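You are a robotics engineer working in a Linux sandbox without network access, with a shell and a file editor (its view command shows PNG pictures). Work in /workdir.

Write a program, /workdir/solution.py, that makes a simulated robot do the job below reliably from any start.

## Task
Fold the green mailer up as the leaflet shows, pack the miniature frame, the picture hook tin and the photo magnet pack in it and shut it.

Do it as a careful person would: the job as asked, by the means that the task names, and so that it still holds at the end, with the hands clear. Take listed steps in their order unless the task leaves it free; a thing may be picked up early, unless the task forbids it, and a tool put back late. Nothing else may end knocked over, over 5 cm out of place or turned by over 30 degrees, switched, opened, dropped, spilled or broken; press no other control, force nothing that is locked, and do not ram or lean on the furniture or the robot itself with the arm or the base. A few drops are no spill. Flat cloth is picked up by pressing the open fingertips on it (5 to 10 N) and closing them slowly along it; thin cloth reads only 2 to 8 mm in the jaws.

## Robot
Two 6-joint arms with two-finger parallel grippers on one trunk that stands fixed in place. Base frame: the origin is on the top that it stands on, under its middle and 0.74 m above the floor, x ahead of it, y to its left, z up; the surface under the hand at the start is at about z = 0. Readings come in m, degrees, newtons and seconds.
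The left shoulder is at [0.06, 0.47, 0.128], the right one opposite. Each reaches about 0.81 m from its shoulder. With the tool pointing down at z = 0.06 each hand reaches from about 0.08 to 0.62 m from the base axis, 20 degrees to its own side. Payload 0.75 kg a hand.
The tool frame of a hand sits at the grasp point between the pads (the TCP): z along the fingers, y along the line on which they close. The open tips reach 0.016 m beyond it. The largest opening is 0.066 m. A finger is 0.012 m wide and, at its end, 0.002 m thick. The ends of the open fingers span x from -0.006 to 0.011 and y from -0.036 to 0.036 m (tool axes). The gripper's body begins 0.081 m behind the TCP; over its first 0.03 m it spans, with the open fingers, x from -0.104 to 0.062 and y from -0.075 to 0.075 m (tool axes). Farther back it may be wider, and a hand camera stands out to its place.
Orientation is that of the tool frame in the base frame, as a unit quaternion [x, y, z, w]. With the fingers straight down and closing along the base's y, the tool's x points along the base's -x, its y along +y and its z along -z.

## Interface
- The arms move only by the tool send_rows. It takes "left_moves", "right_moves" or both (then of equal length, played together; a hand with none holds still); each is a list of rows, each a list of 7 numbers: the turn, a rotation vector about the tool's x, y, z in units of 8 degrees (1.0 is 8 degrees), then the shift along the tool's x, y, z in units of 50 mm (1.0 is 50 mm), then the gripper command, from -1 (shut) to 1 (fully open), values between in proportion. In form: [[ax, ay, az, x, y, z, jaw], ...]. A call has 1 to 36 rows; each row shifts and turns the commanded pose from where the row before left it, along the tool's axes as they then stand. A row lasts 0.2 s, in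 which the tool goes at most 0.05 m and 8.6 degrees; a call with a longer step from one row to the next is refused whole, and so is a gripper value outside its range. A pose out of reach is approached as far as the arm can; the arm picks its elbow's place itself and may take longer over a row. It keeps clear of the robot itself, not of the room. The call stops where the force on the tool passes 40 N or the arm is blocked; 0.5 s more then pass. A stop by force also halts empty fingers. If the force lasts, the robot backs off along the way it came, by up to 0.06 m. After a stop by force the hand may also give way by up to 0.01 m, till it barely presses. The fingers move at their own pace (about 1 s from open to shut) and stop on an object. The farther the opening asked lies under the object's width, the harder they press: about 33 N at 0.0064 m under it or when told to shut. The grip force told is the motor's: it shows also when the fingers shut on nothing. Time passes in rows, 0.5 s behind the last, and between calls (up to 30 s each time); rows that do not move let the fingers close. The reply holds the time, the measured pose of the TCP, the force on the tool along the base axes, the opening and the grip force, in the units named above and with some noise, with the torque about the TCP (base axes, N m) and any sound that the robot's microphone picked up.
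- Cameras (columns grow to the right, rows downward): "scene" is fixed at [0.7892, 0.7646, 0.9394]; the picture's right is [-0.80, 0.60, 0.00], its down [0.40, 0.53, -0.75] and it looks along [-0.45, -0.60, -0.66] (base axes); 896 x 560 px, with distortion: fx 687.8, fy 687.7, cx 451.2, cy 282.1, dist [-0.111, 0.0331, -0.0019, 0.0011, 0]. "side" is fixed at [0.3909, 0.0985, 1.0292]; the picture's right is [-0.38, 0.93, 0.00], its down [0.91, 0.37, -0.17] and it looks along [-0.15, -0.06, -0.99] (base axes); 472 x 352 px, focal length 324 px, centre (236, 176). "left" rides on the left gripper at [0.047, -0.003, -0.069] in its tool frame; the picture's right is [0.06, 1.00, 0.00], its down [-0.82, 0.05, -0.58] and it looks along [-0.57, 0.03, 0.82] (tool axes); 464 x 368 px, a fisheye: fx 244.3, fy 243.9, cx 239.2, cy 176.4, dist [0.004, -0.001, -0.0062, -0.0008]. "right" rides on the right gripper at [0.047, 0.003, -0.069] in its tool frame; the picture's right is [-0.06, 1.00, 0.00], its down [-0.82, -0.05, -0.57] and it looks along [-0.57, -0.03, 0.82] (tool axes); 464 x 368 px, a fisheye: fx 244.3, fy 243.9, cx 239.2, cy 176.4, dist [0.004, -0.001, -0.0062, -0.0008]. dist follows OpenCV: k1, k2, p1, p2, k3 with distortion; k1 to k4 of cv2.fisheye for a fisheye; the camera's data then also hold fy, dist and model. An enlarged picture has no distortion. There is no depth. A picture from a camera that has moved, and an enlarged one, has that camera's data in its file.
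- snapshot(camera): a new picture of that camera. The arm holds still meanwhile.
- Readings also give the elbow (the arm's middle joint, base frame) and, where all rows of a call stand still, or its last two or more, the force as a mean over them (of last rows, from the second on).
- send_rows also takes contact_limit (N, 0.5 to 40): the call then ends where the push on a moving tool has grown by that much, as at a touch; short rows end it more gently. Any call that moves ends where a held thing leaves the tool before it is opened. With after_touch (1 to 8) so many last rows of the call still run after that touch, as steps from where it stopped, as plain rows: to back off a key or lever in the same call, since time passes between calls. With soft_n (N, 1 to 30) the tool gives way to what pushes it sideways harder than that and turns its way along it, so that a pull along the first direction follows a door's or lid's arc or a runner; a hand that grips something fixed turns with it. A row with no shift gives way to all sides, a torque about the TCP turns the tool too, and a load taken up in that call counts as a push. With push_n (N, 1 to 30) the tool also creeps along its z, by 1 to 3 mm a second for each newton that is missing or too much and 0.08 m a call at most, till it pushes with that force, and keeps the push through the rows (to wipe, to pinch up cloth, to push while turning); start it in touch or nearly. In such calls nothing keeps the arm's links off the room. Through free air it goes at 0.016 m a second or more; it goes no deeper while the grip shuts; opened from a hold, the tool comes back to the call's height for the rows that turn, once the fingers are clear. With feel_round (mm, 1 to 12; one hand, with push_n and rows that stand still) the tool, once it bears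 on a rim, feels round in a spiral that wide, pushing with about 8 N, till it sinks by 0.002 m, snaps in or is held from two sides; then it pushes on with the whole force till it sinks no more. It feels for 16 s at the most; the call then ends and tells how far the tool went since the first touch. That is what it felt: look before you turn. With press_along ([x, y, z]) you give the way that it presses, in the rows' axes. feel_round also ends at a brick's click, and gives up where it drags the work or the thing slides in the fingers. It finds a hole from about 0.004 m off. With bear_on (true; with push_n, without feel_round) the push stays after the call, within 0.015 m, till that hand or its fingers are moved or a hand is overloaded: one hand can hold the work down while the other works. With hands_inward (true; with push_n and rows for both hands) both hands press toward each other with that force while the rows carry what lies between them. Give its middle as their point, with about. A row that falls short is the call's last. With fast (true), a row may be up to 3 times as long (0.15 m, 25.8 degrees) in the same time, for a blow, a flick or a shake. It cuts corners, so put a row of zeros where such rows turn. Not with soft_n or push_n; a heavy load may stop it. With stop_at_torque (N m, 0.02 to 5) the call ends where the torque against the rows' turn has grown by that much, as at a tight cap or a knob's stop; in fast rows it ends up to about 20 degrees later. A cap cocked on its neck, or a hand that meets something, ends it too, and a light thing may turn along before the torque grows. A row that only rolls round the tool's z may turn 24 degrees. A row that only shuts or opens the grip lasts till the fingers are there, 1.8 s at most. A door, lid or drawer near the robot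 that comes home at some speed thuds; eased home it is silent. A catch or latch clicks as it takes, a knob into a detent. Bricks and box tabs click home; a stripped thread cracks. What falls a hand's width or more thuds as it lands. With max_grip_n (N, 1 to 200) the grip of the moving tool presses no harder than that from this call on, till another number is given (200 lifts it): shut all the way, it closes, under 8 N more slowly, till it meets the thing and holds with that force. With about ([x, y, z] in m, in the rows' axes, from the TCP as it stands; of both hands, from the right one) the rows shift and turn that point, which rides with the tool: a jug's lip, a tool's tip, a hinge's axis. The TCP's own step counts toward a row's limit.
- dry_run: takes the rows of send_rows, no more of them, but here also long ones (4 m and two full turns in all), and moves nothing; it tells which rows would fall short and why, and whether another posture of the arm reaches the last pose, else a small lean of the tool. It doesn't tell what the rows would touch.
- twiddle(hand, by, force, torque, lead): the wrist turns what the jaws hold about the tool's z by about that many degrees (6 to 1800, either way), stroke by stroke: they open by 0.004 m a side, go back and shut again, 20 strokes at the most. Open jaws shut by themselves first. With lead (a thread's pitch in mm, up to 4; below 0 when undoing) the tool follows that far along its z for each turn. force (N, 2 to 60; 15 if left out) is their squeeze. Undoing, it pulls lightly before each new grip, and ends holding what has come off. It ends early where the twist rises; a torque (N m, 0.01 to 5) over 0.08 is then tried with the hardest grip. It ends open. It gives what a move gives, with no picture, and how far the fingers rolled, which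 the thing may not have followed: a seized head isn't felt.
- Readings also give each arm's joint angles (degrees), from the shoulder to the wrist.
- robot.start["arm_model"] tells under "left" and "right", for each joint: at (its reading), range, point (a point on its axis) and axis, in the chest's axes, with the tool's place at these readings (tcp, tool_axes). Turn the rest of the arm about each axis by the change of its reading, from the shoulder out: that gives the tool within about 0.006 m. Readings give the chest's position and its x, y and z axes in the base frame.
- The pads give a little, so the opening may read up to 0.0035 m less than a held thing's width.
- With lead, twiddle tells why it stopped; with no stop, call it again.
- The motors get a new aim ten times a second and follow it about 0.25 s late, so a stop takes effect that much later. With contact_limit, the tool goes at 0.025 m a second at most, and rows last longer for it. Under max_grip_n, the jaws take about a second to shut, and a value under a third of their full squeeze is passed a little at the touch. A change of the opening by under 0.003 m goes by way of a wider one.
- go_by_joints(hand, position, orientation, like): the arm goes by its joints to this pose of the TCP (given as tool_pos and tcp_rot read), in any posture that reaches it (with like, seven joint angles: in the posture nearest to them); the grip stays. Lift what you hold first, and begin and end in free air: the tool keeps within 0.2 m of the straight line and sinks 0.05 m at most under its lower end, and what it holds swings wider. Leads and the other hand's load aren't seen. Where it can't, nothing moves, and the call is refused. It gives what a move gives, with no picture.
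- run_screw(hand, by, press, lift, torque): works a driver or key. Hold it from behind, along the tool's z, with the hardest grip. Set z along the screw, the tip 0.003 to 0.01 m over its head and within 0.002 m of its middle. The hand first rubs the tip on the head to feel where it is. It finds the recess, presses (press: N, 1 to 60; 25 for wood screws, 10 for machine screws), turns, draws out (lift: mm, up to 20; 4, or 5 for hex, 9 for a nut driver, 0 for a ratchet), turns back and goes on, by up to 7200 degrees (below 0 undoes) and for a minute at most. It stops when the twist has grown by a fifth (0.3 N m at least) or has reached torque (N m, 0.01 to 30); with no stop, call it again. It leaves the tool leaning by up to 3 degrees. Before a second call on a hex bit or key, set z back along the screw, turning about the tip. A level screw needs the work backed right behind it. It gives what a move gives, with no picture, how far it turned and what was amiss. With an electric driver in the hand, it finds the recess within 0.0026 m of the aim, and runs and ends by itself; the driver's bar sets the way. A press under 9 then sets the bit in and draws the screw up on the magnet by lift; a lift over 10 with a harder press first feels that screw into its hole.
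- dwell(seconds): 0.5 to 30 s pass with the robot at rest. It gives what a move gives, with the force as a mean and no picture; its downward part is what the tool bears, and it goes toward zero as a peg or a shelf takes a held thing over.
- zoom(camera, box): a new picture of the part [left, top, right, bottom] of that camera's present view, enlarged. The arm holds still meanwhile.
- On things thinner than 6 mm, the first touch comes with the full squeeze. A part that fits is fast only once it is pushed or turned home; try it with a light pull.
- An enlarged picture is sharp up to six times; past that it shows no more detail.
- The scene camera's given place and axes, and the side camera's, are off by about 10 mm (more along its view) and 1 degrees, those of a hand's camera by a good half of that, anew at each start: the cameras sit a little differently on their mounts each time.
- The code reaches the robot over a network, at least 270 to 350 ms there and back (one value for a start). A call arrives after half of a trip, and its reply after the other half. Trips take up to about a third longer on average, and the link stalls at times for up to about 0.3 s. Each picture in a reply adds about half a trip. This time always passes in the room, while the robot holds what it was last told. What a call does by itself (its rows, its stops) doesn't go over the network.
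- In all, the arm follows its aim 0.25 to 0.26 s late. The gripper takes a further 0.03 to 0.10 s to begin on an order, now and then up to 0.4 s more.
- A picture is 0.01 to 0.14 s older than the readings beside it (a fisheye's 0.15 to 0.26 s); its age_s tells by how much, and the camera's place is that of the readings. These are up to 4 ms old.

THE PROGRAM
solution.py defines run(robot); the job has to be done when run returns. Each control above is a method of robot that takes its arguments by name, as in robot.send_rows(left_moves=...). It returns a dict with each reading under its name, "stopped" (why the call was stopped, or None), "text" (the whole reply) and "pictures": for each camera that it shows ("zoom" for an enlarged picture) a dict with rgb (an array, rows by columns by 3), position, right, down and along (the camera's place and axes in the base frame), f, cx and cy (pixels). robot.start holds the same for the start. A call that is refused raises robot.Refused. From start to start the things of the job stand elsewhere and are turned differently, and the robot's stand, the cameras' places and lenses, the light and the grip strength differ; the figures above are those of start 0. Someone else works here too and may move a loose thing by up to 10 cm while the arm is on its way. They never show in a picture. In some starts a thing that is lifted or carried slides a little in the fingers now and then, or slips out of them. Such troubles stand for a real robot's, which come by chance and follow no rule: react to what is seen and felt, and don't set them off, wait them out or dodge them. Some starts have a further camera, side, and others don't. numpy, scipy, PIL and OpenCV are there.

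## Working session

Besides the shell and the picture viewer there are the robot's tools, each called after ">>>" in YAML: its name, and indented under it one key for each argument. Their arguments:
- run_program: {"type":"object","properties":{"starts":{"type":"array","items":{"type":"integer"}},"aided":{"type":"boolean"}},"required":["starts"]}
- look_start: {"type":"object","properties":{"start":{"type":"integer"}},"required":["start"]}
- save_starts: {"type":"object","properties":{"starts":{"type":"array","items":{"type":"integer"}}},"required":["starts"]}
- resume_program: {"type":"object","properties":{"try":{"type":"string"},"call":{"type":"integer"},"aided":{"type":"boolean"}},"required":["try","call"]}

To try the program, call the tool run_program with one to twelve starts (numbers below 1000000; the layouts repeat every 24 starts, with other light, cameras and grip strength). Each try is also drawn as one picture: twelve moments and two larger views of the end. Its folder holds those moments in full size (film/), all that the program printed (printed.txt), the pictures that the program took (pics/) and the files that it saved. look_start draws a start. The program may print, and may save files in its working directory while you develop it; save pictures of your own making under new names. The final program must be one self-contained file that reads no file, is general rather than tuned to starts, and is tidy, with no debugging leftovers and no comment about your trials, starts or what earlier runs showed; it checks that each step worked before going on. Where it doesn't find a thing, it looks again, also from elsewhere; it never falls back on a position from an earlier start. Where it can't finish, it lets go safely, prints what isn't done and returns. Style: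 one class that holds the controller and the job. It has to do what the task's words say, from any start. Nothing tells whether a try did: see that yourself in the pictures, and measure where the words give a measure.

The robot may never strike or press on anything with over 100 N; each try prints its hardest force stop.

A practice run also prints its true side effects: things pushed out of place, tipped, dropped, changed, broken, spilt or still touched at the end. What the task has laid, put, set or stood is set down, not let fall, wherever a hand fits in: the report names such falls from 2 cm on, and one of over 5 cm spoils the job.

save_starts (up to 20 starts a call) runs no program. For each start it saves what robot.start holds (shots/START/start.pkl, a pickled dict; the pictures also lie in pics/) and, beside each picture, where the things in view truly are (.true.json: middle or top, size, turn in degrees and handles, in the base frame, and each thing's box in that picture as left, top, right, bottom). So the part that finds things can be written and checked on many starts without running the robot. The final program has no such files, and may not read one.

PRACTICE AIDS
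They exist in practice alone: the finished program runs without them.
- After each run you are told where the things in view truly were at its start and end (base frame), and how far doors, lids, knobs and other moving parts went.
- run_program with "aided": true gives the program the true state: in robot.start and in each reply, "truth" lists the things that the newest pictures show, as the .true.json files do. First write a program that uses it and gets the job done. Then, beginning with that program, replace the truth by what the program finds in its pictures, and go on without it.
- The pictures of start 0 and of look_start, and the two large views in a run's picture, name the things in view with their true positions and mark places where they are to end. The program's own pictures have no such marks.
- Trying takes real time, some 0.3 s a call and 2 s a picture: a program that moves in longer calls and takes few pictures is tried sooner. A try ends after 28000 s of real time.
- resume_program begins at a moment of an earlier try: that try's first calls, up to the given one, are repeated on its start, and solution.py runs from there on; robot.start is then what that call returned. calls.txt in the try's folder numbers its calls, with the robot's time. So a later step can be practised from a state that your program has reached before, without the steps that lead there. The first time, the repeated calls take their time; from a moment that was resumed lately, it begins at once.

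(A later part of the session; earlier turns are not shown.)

View /tmp/sheet.jpg

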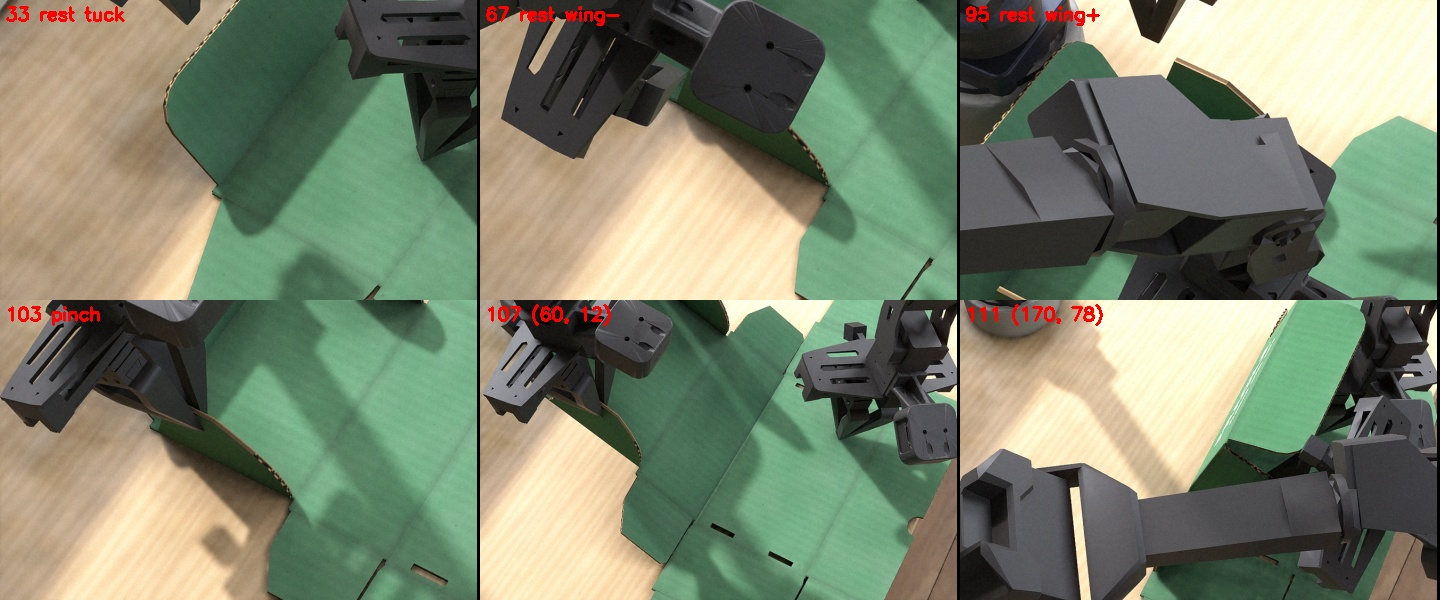

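```bash
cd /workdir; ls dev runs | head -120; wc dev/*.py
```

```text
dev:
chk.py
e1.py
e10.py
e11.py
e12.py
e2.py
e3.py
e4.py
e5.py
e6.py
e7.py
e8.py
e9.py
fric.py
fric2.py
job.py
job0.py
kin.py
last.sh
lib.py
lib0.py
mk.py
mock.py
plan.py
pnp.pkl
pnp.py
stiff.py
top.py
vis.py

runs:
003_start2
004_start2
005_start2
006_start2
007_start2
008_start2
009_start2
010_start2
011_start16
011_start2
011_start4
012_start2
013_start16
013_start2
013_start4
014_start2
015_start2
016_start2
017_start2
018_start2
019_start2
020_start2
021_start2
022_start2
023_start2
024_start2
025_start2
026_start2
027_start2
028_start2
029_start2
030_start2
031_start2
032_start2
033_start2
034_start2
035_start2
036_start2
037_start2
038_start2
039_start2
040_start2
041_start2
042_start2
043_start2
044_start2
   26    92  1977 dev/chk.py
   17    47   989 dev/e1.py
   17    62  1354 dev/e10.py
    4     9   126 dev/e11.py
    3     6    76 dev/e12.py
   16    39  1013 dev/e2.py
   18    41   997 dev/e3.py
   14    42   827 dev/e4.py
   25    73  1600 dev/e5.py
   16    38  1121 dev/e6.py
   19    47  1422 dev/e7.py
   28    84  1828 dev/e8.py
   27    87  1697 dev/e9.py
   29   101  1514 dev/fric.py
   19    60  1070 dev/fric2.py
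  104   337  6890 dev/job.py
   87   251  5733 dev/job0.py
   32   113  2096 dev/kin.py
  184   760 12595 dev/lib.py
  116   439  7365 dev/lib0.py
    8    15   495 dev/mk.py
   55   229  4039 dev/mock.py
   46   209  3284 dev/plan.py
   66   188  4276 dev/pnp.py
   20    65   898 dev/stiff.py
   12    35   594 dev/top.py
   24    57  1183 dev/vis.py
 1032  3526 67059 total
```

```bash
cd /workdir; cat dev/lib.py
```

```text
import numpy as np, time, pickle, cv2
from scipy.spatial.transform import Rotation as Ro, Slerp
LOG=open('log.txt','w')
def log(*a): print(*a,file=LOG,flush=True)
def unit(v): v=np.asarray(v,float); return v/np.linalg.norm(v)
def rot(ax,a): return Ro.from_rotvec(unit(ax)*np.radians(a)).as_matrix()
def rz(a): c,s=np.cos(np.radians(a)),np.sin(np.radians(a)); return np.array([[c,-s,0],[s,c,0],[0,0,1]])
def ry(a): c,s=np.cos(np.radians(a)),np.sin(np.radians(a)); return np.array([[c,0,s],[0,1,0],[-s,0,c]])
def rx(a): c,s=np.cos(np.radians(a)),np.sin(np.radians(a)); return np.array([[1,0,0],[0,c,-s],[0,s,c]])
def frame(z,x=None,y=None):
    z=unit(z)
    if x is not None:
        x=unit(np.array(x,float)-z*np.dot(x,z)); y=np.cross(z,x)
    else:
        y=unit(np.array(y,float)-z*np.dot(y,z)); x=np.cross(y,z)
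    return np.stack([x,y,z],1)
def lean(tilt,toward):
    t,a=np.radians([tilt,toward]); return np.array([np.sin(t)*np.cos(a),np.sin(t)*np.sin(a),-np.cos(t)])
def arc(hinge,dirv,r,a):
    a=np.radians(a); return np.array(hinge,float)+r*(np.cos(a)*np.array(dirv,float)+np.sin(a)*np.array([0,0,1.]))
def ri(v): return str(np.round(v).astype(int).tolist()).replace(' ','')
HANDS=('left','right'); SIDE={'left':1,'right':-1}
K=np.array([43,265,227,10,37,10.4]); LO=np.array([-175,-104,2,-175,-105,-175]); HI=np.array([175,70,178,175,126,175])
def fk(h,q,full=False):
    sg=SIDE[h]; S=np.array([0.06,0.47*sg,0.128]); A=rz(-sg*q[0])
    E=S+A@ry(q[1]+11.3)[:,2]*0.3059; F=A@ry(q[1]+q[2]); W=E+F[:,2]*0.3; G=F@rz(-sg*q[3]); R=G@ry(q[4])@rz(-sg*q[5])
    p=W+0.2*R[:,2]
    if full: return p,R,[(S,np.array([0,0,-sg])),(S,A[:,1]),(E,A[:,1]),(W,-sg*F[:,2]),(W,G[:,1]),(W,-sg*R[:,2])]
    return p,R
def ik(h,p,R,near=None):
    sg=SIDE[h]; Wc=p-0.2*R[:,2]-[0.06,0.47*sg,0.128]
    az=np.degrees(np.arctan2(Wc[1],Wc[0])); r=np.hypot(*Wc[:2]); D=np.linalg.norm(Wc); a,b=0.3059,0.3
    if D>a+b: return None
    up=np.arctan2(r,Wc[2])-np.arccos((a*a+D*D-b*b)/(2*a*D)); fo=np.degrees(np.arctan2(r-a*np.sin(up),Wc[2]-a*np.cos(up)))
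    M=(rz(az)@ry(fo)).T@R; e=np.degrees([np.arctan2(M[1,2],M[0,2]),np.arccos(np.clip(M[2,2],-1,1)),np.arctan2(M[2,1],-M[2,0])])
    q2=np.degrees(up)-11.3; q=np.array([-sg*az,q2,fo-q2,-sg*e[0],e[1],-sg*e[2]])
    if near is None: return q
    c=[q,q*[1,1,1,1,-1,1]+[0,0,0,180,0,180]]; c=[near+(x-near+180)%360-180 for x in c]
    return min(c,key=lambda x:abs(x-near).sum())
def lag(q,b):
    g=6.3*np.sin(np.radians(q[1]+11.3))+3.8*np.sin(np.radians(q[1]+q[2]))
    return np.array([0.07,0.153*g-0.265,0.08,-0.88,0.11,0.34])-b*np.array([0.12,0.247+0.079*g,0.47,0.29,0.22,0.22])
class Pose:
    "p: fingertip point in the base frame (m), R: tool axes, jaw: opening in mm, F: force to exert"
    def __init__(s,p,R,jaw,F=(0,0,0)): s.p,s.R,s.jaw,s.F=np.array(p,float),R,jaw,np.array(F,float)
TIP=0.015
class Dev:
    def __init__(s,robot,state=None):
        s.robot=robot; s.r=robot.start; s.n=0; s.truth={}; s.O=np.zeros(3); s.yaw=0.
        s.dq={h:np.zeros(6) for h in HANDS}; s.cmd={}; s.at={}; s.b={}; s.qd={}; s.trim={}; s.shown={}; s.brace=None
        if state: s.__dict__.update(pickle.loads(state))
        else:
            s.cams={k:{a:b for a,b in v.items() if a!='rgb'}|{'shape':v['rgb'].shape} for k,v in robot.start['pictures'].items()}
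            for h in HANDS: s.resync(h); s.at[h].jaw=66
        s.take(s.r); s.marks={}; s.pics=[]
    def read(s,h): return np.array(s.r[h+'_tool_pos']),Ro.from_quat(s.r[h+'_tcp_rot']).as_matrix()
    def q(s,h):
        j=np.delete(s.r[h+'_joint angles'],2); q=ik(h,*s.read(h),near=j); return (j if q is None else q)+s.dq[h]
    def here(s,h):
        p,R=fk(h,s.q(h)); return Pose(p+R[:,2]*TIP,R,s.at[h].jaw if h in s.at else 66)
    def resync(s,h):
        s.cmd[h]=s.read(h); s.at[h]=s.here(h); s.qd[h]=s.q(h); s.b[h]=np.zeros(6); s.trim[h]=np.zeros(6)
    def settle(s,h):
        q=s.q(h); s.cmd[h]=fk(h,q-s.dq[h]-lag(q,s.b[h]))
    def setdq(s,h,dq): s.dq[h]=np.array(dq,float); s.at[h]=s.here(h); s.qd[h]=s.q(h)
    def mark(s,name):
        s.marks[name]=(s.n,pickle.dumps({k:v for k,v in s.__dict__.items() if k not in('robot','r','marks','pics','at')}|{'at_':{h:vars(a) for h,a in s.at.items()}}))
        pickle.dump(s.marks,open('marks.pkl','wb')); log('MARK',name,s.n)
    def take(s,r):
        if hasattr(s,'at_'): s.at={h:Pose(**a) for h,a in s.at_.items()}; del s.at_
        if 'time' in r: s.r=r
        s.seen={t['name']:t for t in r.get('truth',[])}; s.truth.update(s.seen)
    def call(s,name,**k):
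        r=getattr(s.robot,name)(**k); s.n+=1; s.take(r)
        if r.get('stopped') and 'as was asked' not in r['stopped']: log('  STOP',r['stopped'][:150])
        for l in r['text'].split('\n'):
            if 'sound' in l or 'click' in l or 'heard' in l or 'short' in l: log('  TEXT',l[:170])
        return r
    def sync(s):
        m=s.truth['green mailer']; s.O=np.array([*m['centre'][:2],0]); s.yaw=m['yaw']-90
        f=[s.truth[n] for n in s.seen if n.startswith('green mailer ') and 'pivot' in s.truth[n] and n.endswith(('outer wall',))]
        if f:
            d=(np.array(f[0]['pivot'])-s.O)*(1 if 'right' in f[0]['name'] else -1); s.yaw=(s.yaw+np.clip((np.degrees(np.arctan2(d[1],d[0]))-90-s.yaw+180)%360-180,-.5,.5)*0.6)
    def W(s,p): return s.O+rz(s.yaw)@(np.array(p,float)/1000)
    def M(s,p): return rz(-s.yaw)@(np.array(p)-s.O)*1000
    def pose(s,p,R,jaw=0,off=(0,0,0),F=(0,0,0)):
        R=rz(s.yaw)@R; return Pose(s.W(p)-R@np.array(off)/1000,R,jaw,rz(s.yaw)@F)
    def rel(s,h,d,jaw=None,F=None):
        a=s.at[h]; return Pose(a.p+rz(s.yaw)@np.array(d)/1000,a.R,a.jaw if jaw is None else jaw,a.F if F is None else rz(s.yaw)@F)
    def aim(s,h,g):
        q=ik(h,g.p-g.R[:,2]*TIP,g.R,s.qd[h])
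        if q is None or (q<LO).any() or (q>HI).any(): raise RuntimeError(f'{h} cannot reach {s.M(g.p).round()} {q}')
        s.b[h]=np.clip(s.b[h]+(q-s.qd[h])/0.08*(not s.raw and not(s.brace and s.brace[0]==h)),-1,1); s.qd[h]=q
        tau=np.array([a@np.cross(g.p-o,g.F) for o,a in fk(h,q,True)[2]])
        return fk(h,q-s.dq[h]-lag(q,s.b[h])+s.trim[h]+np.degrees(tau/K))
    def move(s,left=None,right=None,v=0.18,w=36,hold=0,raw=False,**kw):
        s.raw=raw
        paths={h:(p if isinstance(p,list) else [p]) for h,p in(('left',left),('right',right)) if p}
        if s.brace and s.brace[0] in paths: s.brace=None
        if s.brace and not kw:
            h,p,R,jaw,n=s.brace; paths[h]=[Pose(p,R,jaw,[*-0.6*g.F[:2],-n]) for g in paths[HANDS[h=='left']]]
        rows={h:[] for h in paths}
        for i in range(max(len(p) for p in paths.values())):
            goal={h:p[min(i,len(p)-1)] for h,p in paths.items()}; A=dict(s.at); turn={h:Ro.from_matrix(A[h].R.T@g.R).as_rotvec() for h,g in goal.items()}
            k=int(np.ceil(max(max(1,np.linalg.norm(g.p-A[h].p)/((v[i] if isinstance(v,list) else v)*0.2),np.degrees(np.linalg.norm(turn[h]))/(w*0.2)) for h,g in goal.items())-1e-6))
            for t in np.arange(1,k+1)/k:
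                aims={h:s.aim(h,Pose(A[h].p+t*(g.p-A[h].p),A[h].R@Ro.from_rotvec(t*turn[h]).as_matrix(),g.jaw,A[h].F+t*(g.F-A[h].F))) for h,g in goal.items()}
                st={h:(a[0]-s.cmd[h][0],Ro.from_matrix(s.cmd[h][1].T@a[1]).as_rotvec()) for h,a in aims.items()}
                m=int(max(max(np.linalg.norm(d)/0.0495,np.linalg.norm(r)/0.148) for d,r in st.values()))+1
                for h,(d,r) in st.items():
                    for j in range(m):
                        R=s.cmd[h][1]@Ro.from_rotvec(r*j/m).as_matrix()
                        rows[h].append([*map(float,np.degrees(r)/8/m),*map(float,R.T@d/0.05/m),float(goal[h].jaw/33-1)])
                    s.cmd[h]=aims[h]
            s.at.update(goal)
        for h in rows: rows[h]+=[[0.]*6+[rows[h][-1][6]]]*hold
        for i in range(0,len(next(iter(rows.values()))),36):
            r=s.call('send_rows',**{h+'_moves':x[i:i+36] for h,x in rows.items()},**kw)
            if r['stopped'] or 'out of reach' in r['text']:
                r['stopped']=r['stopped'] or 'short'
                for h in HANDS: s.resync(h)
                break
        return r
    def angles(s):
        return ' '.join(f"{short(n)}={t['now']:.0f}" for n,t in sorted(s.seen.items()) if abs(t.get('now',0))>=0.95)
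    def show(s,tag):
        s.sync()
        o=[f"{h[0].upper()} {ri(s.M(s.here(h).p))} e{ri(s.M(s.here(h).p)-s.M(s.at[h].p))} F{ri(rz(-s.yaw)@s.r[h+'_force'])} w{s.r[h+'_gripper_width']*1000:.0f}" for h in HANDS if s.shown.get(h) is None or np.linalg.norm(s.shown[h]-s.here(h).p)>0.002]
        s.shown={h:s.here(h).p for h in HANDS}
        m=s.truth.get('green mailer')
        log(f"[{s.n}] {tag}:",' | '.join(o),'| box',*((ri(np.array(m['centre'])*1000),round(m['yaw']-90),m['tilt'] or '') if m else ()),'|',s.angles())
    def proj(s,c,P):
        d=np.asarray(P)-c['position']; return np.array([c['f']*(d@c['right'])/(d@c['along'])+c['cx'],c['f']*(d@c['down'])/(d@c['along'])+c['cy']])
    def look(s,tag,cam='scene',at=(0,0,40),size=220):
        if cam in HANDS: r=s.call('snapshot',camera=cam); p=r['pictures'][cam]
        else:
            c=s.cams[cam]; P=s.W(at); u=s.proj(c,P); h=c['f']*size/1000/np.linalg.norm(P-c['position']); H,Wd=c['shape'][:2]
            box=[max(0,u[0]-h),max(0,u[1]-h*H/Wd),min(Wd,u[0]+h),min(H,u[1]+h*H/Wd)]
            r=s.call('zoom',camera=cam,box=[int(b) for b in box]); p=r['pictures']['zoom']
        im=p['rgb'][...,::-1].copy(); im=cv2.resize(im,(int(im.shape[1]*300/im.shape[0]),300),interpolation=cv2.INTER_AREA)
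        t=np.zeros((300,480,3),np.uint8); t[:,:im.shape[1]]=im[:,:480]
        cv2.putText(t,f'{s.n} {tag}',(5,20),0,0.6,(0,0,255),2); s.pics.append(t)
        P=s.pics+[t*0]*(-len(s.pics)%3)
        cv2.imwrite('sheet.jpg',np.vstack([np.hstack(P[i:i+3]) for i in range(0,len(P),3)]))
        return p
CAL={(241,-77):{'left':[.2,-1.6,2,1.8,-3.6,0],'right':[0]*6},(320,-36):{'left':[-.1,.2,-.3,-1.2,1.3,.4],'right':[-1.9,-.5,.5,3.5,1.2,-3.2]},(246,-76):{'left':[.4,-.4,.4,-.8,-.9,2.6],'right':[.9,1,-1.2,-3.6,2.1,-.7]}}
def known(s):
    s.sync(); key=tuple(int(round(v*1000)) for v in s.O[:2])
    for h in HANDS: s.setdq(h,CAL[key][h])
    return {241:2,320:4,246:16}[key[0]]
def touch(s,h,g,depth=22):
    s.move(**{h:[Pose(g.p-[0,0,depth/1000],g.R,g.jaw)]},v=0.03,contact_limit=7)
    return s.here(h).p-g.p
def bear(s,h,n=8,rows=10,along=(0,0,-1)):
    R=s.cmd[h][1]; s.call('send_rows',**{h+'_moves':[[0.]*6+[s.at[h].jaw/33-1]]*rows},push_n=n,bear_on=True,press_along=(R.T@rz(s.yaw)@np.array(along,float)).tolist())
    s.resync(h)
def _tree():
    T={'base':(None,(0,0),(1,0),[(-56.5,-93.2),(56.5,-93.2),(56.5,93.2),(-56.5,93.2)])}
    sym=lambda h:h+[(x,-y) for x,y in h[::-1]]
    T['front']=('base',(56.5,0),(1,0),sym([(56.5,91.6),(127.5,91.6),(127.5,11),(121,9),(116.5,1)]))
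    T['back']=('base',(-56.5,0),(-1,0),sym([(-56.5,91.6),(-127.3,91.6)]))
    T['lid']=('back',(-127.3,0),(-1,0),sym([(-127.3,83),(-236,83)]))
    T['tuck']=('lid',(-236,0),(-1,0),sym([(-236,78),(-280,78),(-287.5,76.5),(-294,72),(-298.5,65.5),(-300,58)]))
    for g,n in((1,'+'),(-1,'-')):
        f=lambda P,w=1:[(w*x,g*y) for x,y in P]; ear=[(59,90),(59,140),(63,143.8),(109,143.8),(123,119),(125,90)]
        T['fear'+n]=('front',(0,90*g),(0,g),f(ear)); T['bear'+n]=('back',(0,90*g),(0,g),f(ear,-1))
        T['wing'+n]=('lid',(0,82*g),(0,g),f([(-229,82),(-206.3,145.5),(-175,145.5),(-155.6,129),(-143,116),(-136,105.5),(-130.5,92),(-129.5,82)]))
        T['outer'+n]=('base',(0,93.2*g),(0,g),f([(-57.5,93.2),(-57.5,164.3),(57.5,164.3),(57.5,93.2)]))
        T['top'+n]=('outer'+n,(0,164.3*g),(0,g),f([(-56,164.3),(-54,171.2),(54,171.2),(56,164.3)]))
        T['inner'+n]=('top'+n,(0,171.2*g),(0,g),f([(-54,171.2),(-51,242.5),(51,242.5),(54,171.2)]))
    return T
TREE=_tree()
def panels(ang):
    out={}
    for n,(par,h,d,poly) in TREE.items():
        R,t=out[par][:2] if par else (np.eye(3),np.zeros(3)); h=np.array([*h,1.5]); Q=rot(np.cross([*d,0],[0,0,1]),ang.get(n,0))
        R,t=R@Q,t+R@(h-Q@h); out[n]=(R,t,np.c_[poly,np.full(len(poly),1.5)]@R.T+t)
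    return out
def short(n):
    w=n.split()[2:]; g={'right':'+','left':'-'}.get(w[0],''); w=' '.join(w[1:] if g else w)
    return {'front wall':'front','back wall':'back','front ear':'fear','back ear':'bear','lid wing':'wing','outer wall':'outer','wall top':'top','inner wall':'inner','lid':'lid','tuck flap':'tuck'}.get(w,w.split()[-1])+g
def tool(tilt,az,roll=0):
    "tool leaning by tilt toward azimuth az (wrist side); roll 0: jaws close in the lean plane, tool x to the left of az"
    return rz(az)@ry(tilt)@frame((0,0,-1),x=(0,1,0))@rz(roll)
```

```bash
cd /workdir; cat dev/job.py; cat dev/e11.py dev/e12.py; cat dev/mk.py dev/last.sh
```

```text
MOCK=None
def sweep(f,table,step=10):
    T=np.array(table,float); out=[f(*T[0])]
    for a,b in zip(T,T[1:]):
        n=max(1,int(np.ceil(abs(b[0]-a[0])/step))); out+=[f(*(a+(b-a)*i/n)) for i in range(1,n+1)]
    return out
def ang(s,n):
    for k,t in s.seen.items():
        if 'now' in t and short(k)==n: return t['now']
def up(s,h,z=150,v=0.18):
    a=s.at[h]; s.move(**{h:Pose([a.p[0],a.p[1],z/1000],a.R,a.jaw)},v=v)
def park(s,h,z=0.2):
    s.move(**{h:Pose([0.30,0.27*SIDE[h],z],frame((0,0,-1),x=(-1,0,0)),66)},v=.24,w=42)
def slide(s,h,path,n=11):
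    "drag the pressed finger through world points"
    a=s.at[h]; P=[a.p]+[np.array([*p[:2],a.p[2]]) for p in path]
    s.move(**{h:[Pose(q,a.R,a.jaw,unit(q-p)*3) for p,q in zip(P,P[1:])]},v=.07,push_n=n,bear_on=True,raw=True,press_along=(s.cmd[h][1].T@[0,0,-1]).tolist()); s.resync(h); s.show('slide')
def wtool(s,*a): return rz(-s.yaw)@tool(*a)
def shift(s,h,goal):
    for i in range(3):
        s.sync(); d=np.array([*goal,0])-s.O
        if np.linalg.norm(d)<0.008: break
        slide(s,h,[s.at[h].p+d])
        if MOCK: MOCK([*goal,s.yaw])
def drag(s,goal,pin=(10,80),mov=(-20,-80)):
    s.sync(); s.move(right=s.pose((*mov,130),wtool(s,10,-100,180),0),left=s.pose((*pin,130),wtool(s,18,100,0),0))
    hold(s,'right',mov,wtool(s,10,-100,180),0,10,30); hold(s,'left',pin,wtool(s,18,100,0),0,5,30)
    for i in range(3):
        s.sync(); da=goal[2]-s.yaw; c=s.at['left'].p
        if abs(da)<2.5: break
        slide(s,'right',[c+rz(a)@(s.at['right'].p-c) for a in np.linspace(0,da,int(abs(da)/12)+2)[1:]])
        if MOCK: MOCK([*(c+rz(da)@(s.O-c))[:2],goal[2]])
    s.move(left=[s.rel('left',(0,0,25)),s.rel('left',(0,60,60))]); s.settle('left'); shift(s,'right',goal[:2])
    s.move(**{h:[s.rel(h,(0,0,30)),s.rel(h,(0,0,130))] for h in HANDS}); s.settle('right'); s.sync(); log('box',s.O.round(3),round(s.yaw))
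def hold(s,h,p,R,jaw=66,n=14,via=130,pre=(0,0,0)):
    g=s.pose((*p,15),R,jaw); s.move(**{h:[s.pose((*p,via),R,jaw),g]}); touch(s,h,g)
    a=s.at[h]; F=np.array([0,0,-n*0.7]); s.move(**{h:[Pose(a.p,a.R,a.jaw,F),Pose(a.p,a.R,a.jaw,F+rz(s.yaw)@pre)]},raw=True); bear(s,h,n,5)
def branch(s,h,g,sign):
    q=ik(h,g.p-g.R[:,2]*TIP,g.R)
    if sign<0: q=(q*[1,1,1,1,-1,1]+[0,0,0,180,0,180]+180)%360-180
    p,R=fk(h,q-s.dq[h]); s.call('go_by_joints',hand=h,position=p.tolist(),orientation=Ro.from_matrix(R).as_quat().tolist(),like=np.insert(q,2,0).tolist()); s.resync(h); log('branch',ri(q),ri(s.q(h)))
def brace(s,h,p,R,jaw=0,n=21,via=50):
    g=s.pose((*p,12),R,jaw); s.move(**{h:[s.pose((*p,via),R,jaw),g]}); touch(s,h,g)
    a=s.at[h]; s.brace=(h,a.p,a.R,jaw,n)
def away(s,h,z=130):
    s.move(**{h:[s.rel(h,(0,0,25),F=(0,0,0)),Pose([*s.at[h].p[:2],z/1000],s.at[h].R,s.at[h].jaw)]}); s.settle(h)
def prise(s,h,H,az,roll,name,L,tries=5):
    "lift the free edge L from hinge point H to 60 deg; returns table height as read"
    out=rz(az)[:,0]; off=np.array([0,33*np.cos(np.radians(roll)),0]); H=np.array([*H,0.]); D=5
    P=lambda x,z,t,n=0,d=0: s.pose(H+(L+x)*out+[0,0,z],tool(t,az,roll),66,off,-n*out-[0,0,d])
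    tip=lambda: s.M(s.here(h).p+s.here(h).R@off/1000)-H-L*out
    def push(t,N):
        nonlocal D
        s.sync(); g=P(4.5,9,t); s.move(**{h:[P(6,18,t),g]}); touch(s,h,g); x0,zt=tip()@out,tip()[2]; a=ang(s,name)
        r=s.move(**{h:[P(x0,zt,t,0,4),P(0,zt,t,2,D),P(0,zt,t,N,D),P(0,zt,t,N,D)]},v=.02,raw=True); s.sync(); x,z=tip()@out,tip()[2]-zt
        log(f'   t{t} D{D} a{a} x0 {x0:.1f} z {zt:.1f} x {x:.1f} dz {z:.1f} f{ri(rz(-s.yaw)@s.r[h+"_force"])}')
        if z>1.6: D+=3
        elif r['stopped']: D=max(2,D-2)
        return zt
    s.move(**{h:[P(10,z,10) for z in(110,30)]})
    for i in range(tries):
        zt=push(8,5); s.move(**{h:P(0,zt+16,8)},v=.1,raw=True)
        zt=push(20,4.5)
        s.move(**{h:[P(r*np.cos(np.radians(a))-L,zt+r*np.sin(np.radians(a)),t,n) for a,r,t,n in((13,L,20,4),(28,L-2,23,3),(42,L-7,26,2.5),(60,L-14,27,2))]},v=.1,raw=True)
        if ang(s,name) is None: s.look('prise',h)
        s.show('prise')
        if ang(s,name)>40: return zt
        s.move(**{h:P(8,40,10)})
    raise RuntimeError('prise failed')
def crease(s,h,name,H,az,L,roll,end,holder,width):
    out=rz(az)[:,0]; sg=np.cos(np.radians(roll)); r=L-15
    s.move(**{h:s.pose(np.array([*H,110])+(L+10)*out,tool(10,az,roll),66,(0,33*sg,0))})
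    brace(s,HANDS[h=='left'],*holder); s.show('held')
    zt=prise(s,h,H,az,roll,name,L); H=np.array([*H,1.5])
    f=lambda th,r,t,j,k=0: s.pose(arc(H,out,r,th)+arc((0,0,0),out,-2,th+90)+[0,0,zt],tool(t,az,roll),j,(0,sg*j/2,0),arc((0,0,0),out,k*(0.42*th+7)*width*0.0135/r,th+90))
    T=[(70,r,25,60,1),(90,r,25,50,1),(120,r,25,40,1),(150,r,25,30,1)]; T=[t for t in T if t[0]<end]+[(end,r,25,np.interp(end,[90,150],[50,30]),1)]
    s.move(**{h:sweep(f,T)},v=.14,hold=2); s.show('over')
    b=min(end,170)*0.58-22
    s.move(**{h:sweep(f,[T[-1],(b,r,25,50,0)],20)+[f(b,L+15,25,50)]}); away(s,h,110); s.look('rest '+name,at=H+[0,0,20],size=130); s.show('rest')
    assert ang(s,name)>40
def carry(s,h,p,R,goal):
    s.sync(); hold(s,h,p,R,0,10,40); shift(s,h,goal); away(s,h,40); s.sync()
def flat(s):
    for h in HANDS: s.settle(h)
    s.sync(); s.move(right=s.pose((-200,-110,150),tool(15,-150,30),66),left=s.pose((-140,30,120),tool(32,58,0),0))
    crease(s,'right','tuck',(-236,-42),180,64,0,115,((-150,-10),tool(32,58,0)),156); s.mark('tuck')
    s.move(right=s.pose((-230,-100,130),tool(10,-135,90),66)); away(s,'left',40)
    carry(s,'left',(-45,10),tool(26,90,0),(0.31,-0.075))
    crease(s,'right','wing-',(-190,-82),-90,63.5,180,175,((-148,42),tool(26,70,0)),100); s.mark('wing-')
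    away(s,'left'); s.move(left=s.pose((-170,140,130),tool(15,90,0),66)); s.move(right=s.pose((-138,-38,110),tool(20,-5,-90),0)); s.sync()
    crease(s,'left','wing+',(-190,82),90,63.5,0,175,((-148,-38),tool(24,-5,-90)),100); away(s,'right'); s.mark('wing+')
def finpose(s,th,d,jaw=0,X=-185,v=42,t0=-30,lift=0):
    R,t,_=panels({'back':th,'lid':d-th})['lid']; G=R@ry(t0)@frame((0,0,-1),x=(-1,0,0))
    return s.pose(R@[X,-82,1.5+v]+t-G[:,2]*lift,G,jaw)
def back(s):
    s.sync(); s.move(right=finpose(s,0,0,44,lift=100)); s.move(left=s.pose((0,90,140),tool(20,60,0),0)); brace(s,'left',(25,50),tool(25,50,0)); s.sync()
    s.move(right=[finpose(s,0,0,44,lift=l) for l in(70,35,0)]); s.move(right=[finpose(s,0,0,0)],hold=4); s.show('pinch'); s.look('pinch',at=(-170,-60,30),size=150)
    f=lambda *a: finpose(s,*a)
    T=[(0,0),(15,5),(35,8),(60,12),(90,25),(130,55),(170,78)]
    for i in range(1,len(T)):
        r=s.move(right=sweep(f,T[i-1:i+1]),v=.1); s.show(f'{T[i]}')
        if i in(3,6): s.look(f'{T[i]}',at=(-60,-20,60),size=220)
        if r['stopped']: break
    s.move(right=sweep(f,[T[-1],(130,60),(85,45)]),v=.1); s.move(right=[finpose(s,85,45,44)]*4+[finpose(s,85,45,44,lift=50)],v=.1); s.look('free',at=(-60,-20,60),size=220); s.show('free')
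def run(robot):
    s=Dev(robot); known(s)
    drag(s,(0.31,-0.135,0)); s.mark('placed')
    flat(s); back(s); s.mark('back')
def run(robot):
    s=Dev(robot,STATE)
    flat(s); back(s); s.mark('back')
import sys,pickle,glob,base64
src=open('/workdir/dev/lib.py').read()
st='STATE=None\n'
if len(sys.argv)>2:
    d=glob.glob(f'/workdir/runs/{sys.argv[2]}*')[0]; n,b=pickle.load(open(d+'/marks.pkl','rb'))[sys.argv[3]]
    st=f'import base64\nSTATE=base64.b64decode({base64.b64encode(b)!r})\n'; print(d.split('/')[-1],'call',n)
open('/workdir/solution.py','w').write(src+open('/workdir/dev/job.py').read()+st+open(sys.argv[1]).read())
os=__import__('os'); os.system('python3 /workdir/dev/mock.py')
n=$(ls -d /workdir/runs/*/ | tail -1 | sed 's/.*runs.\([0-9]*\)_.*/\1/'); rm -f /tmp/sheet*.jpg
for d in /workdir/runs/${n}_*/; do s=$(basename $d); echo "== $s"; cat $d/log.txt | grep -v "${1:-^MARK}" | tail -${2:-60}; cp $d/sheet.jpg /tmp/sheet${s#*start}.jpg 2>/dev/null; cp $d/sheet.jpg /tmp/sheet.jpg 2>/dev/null; done
```

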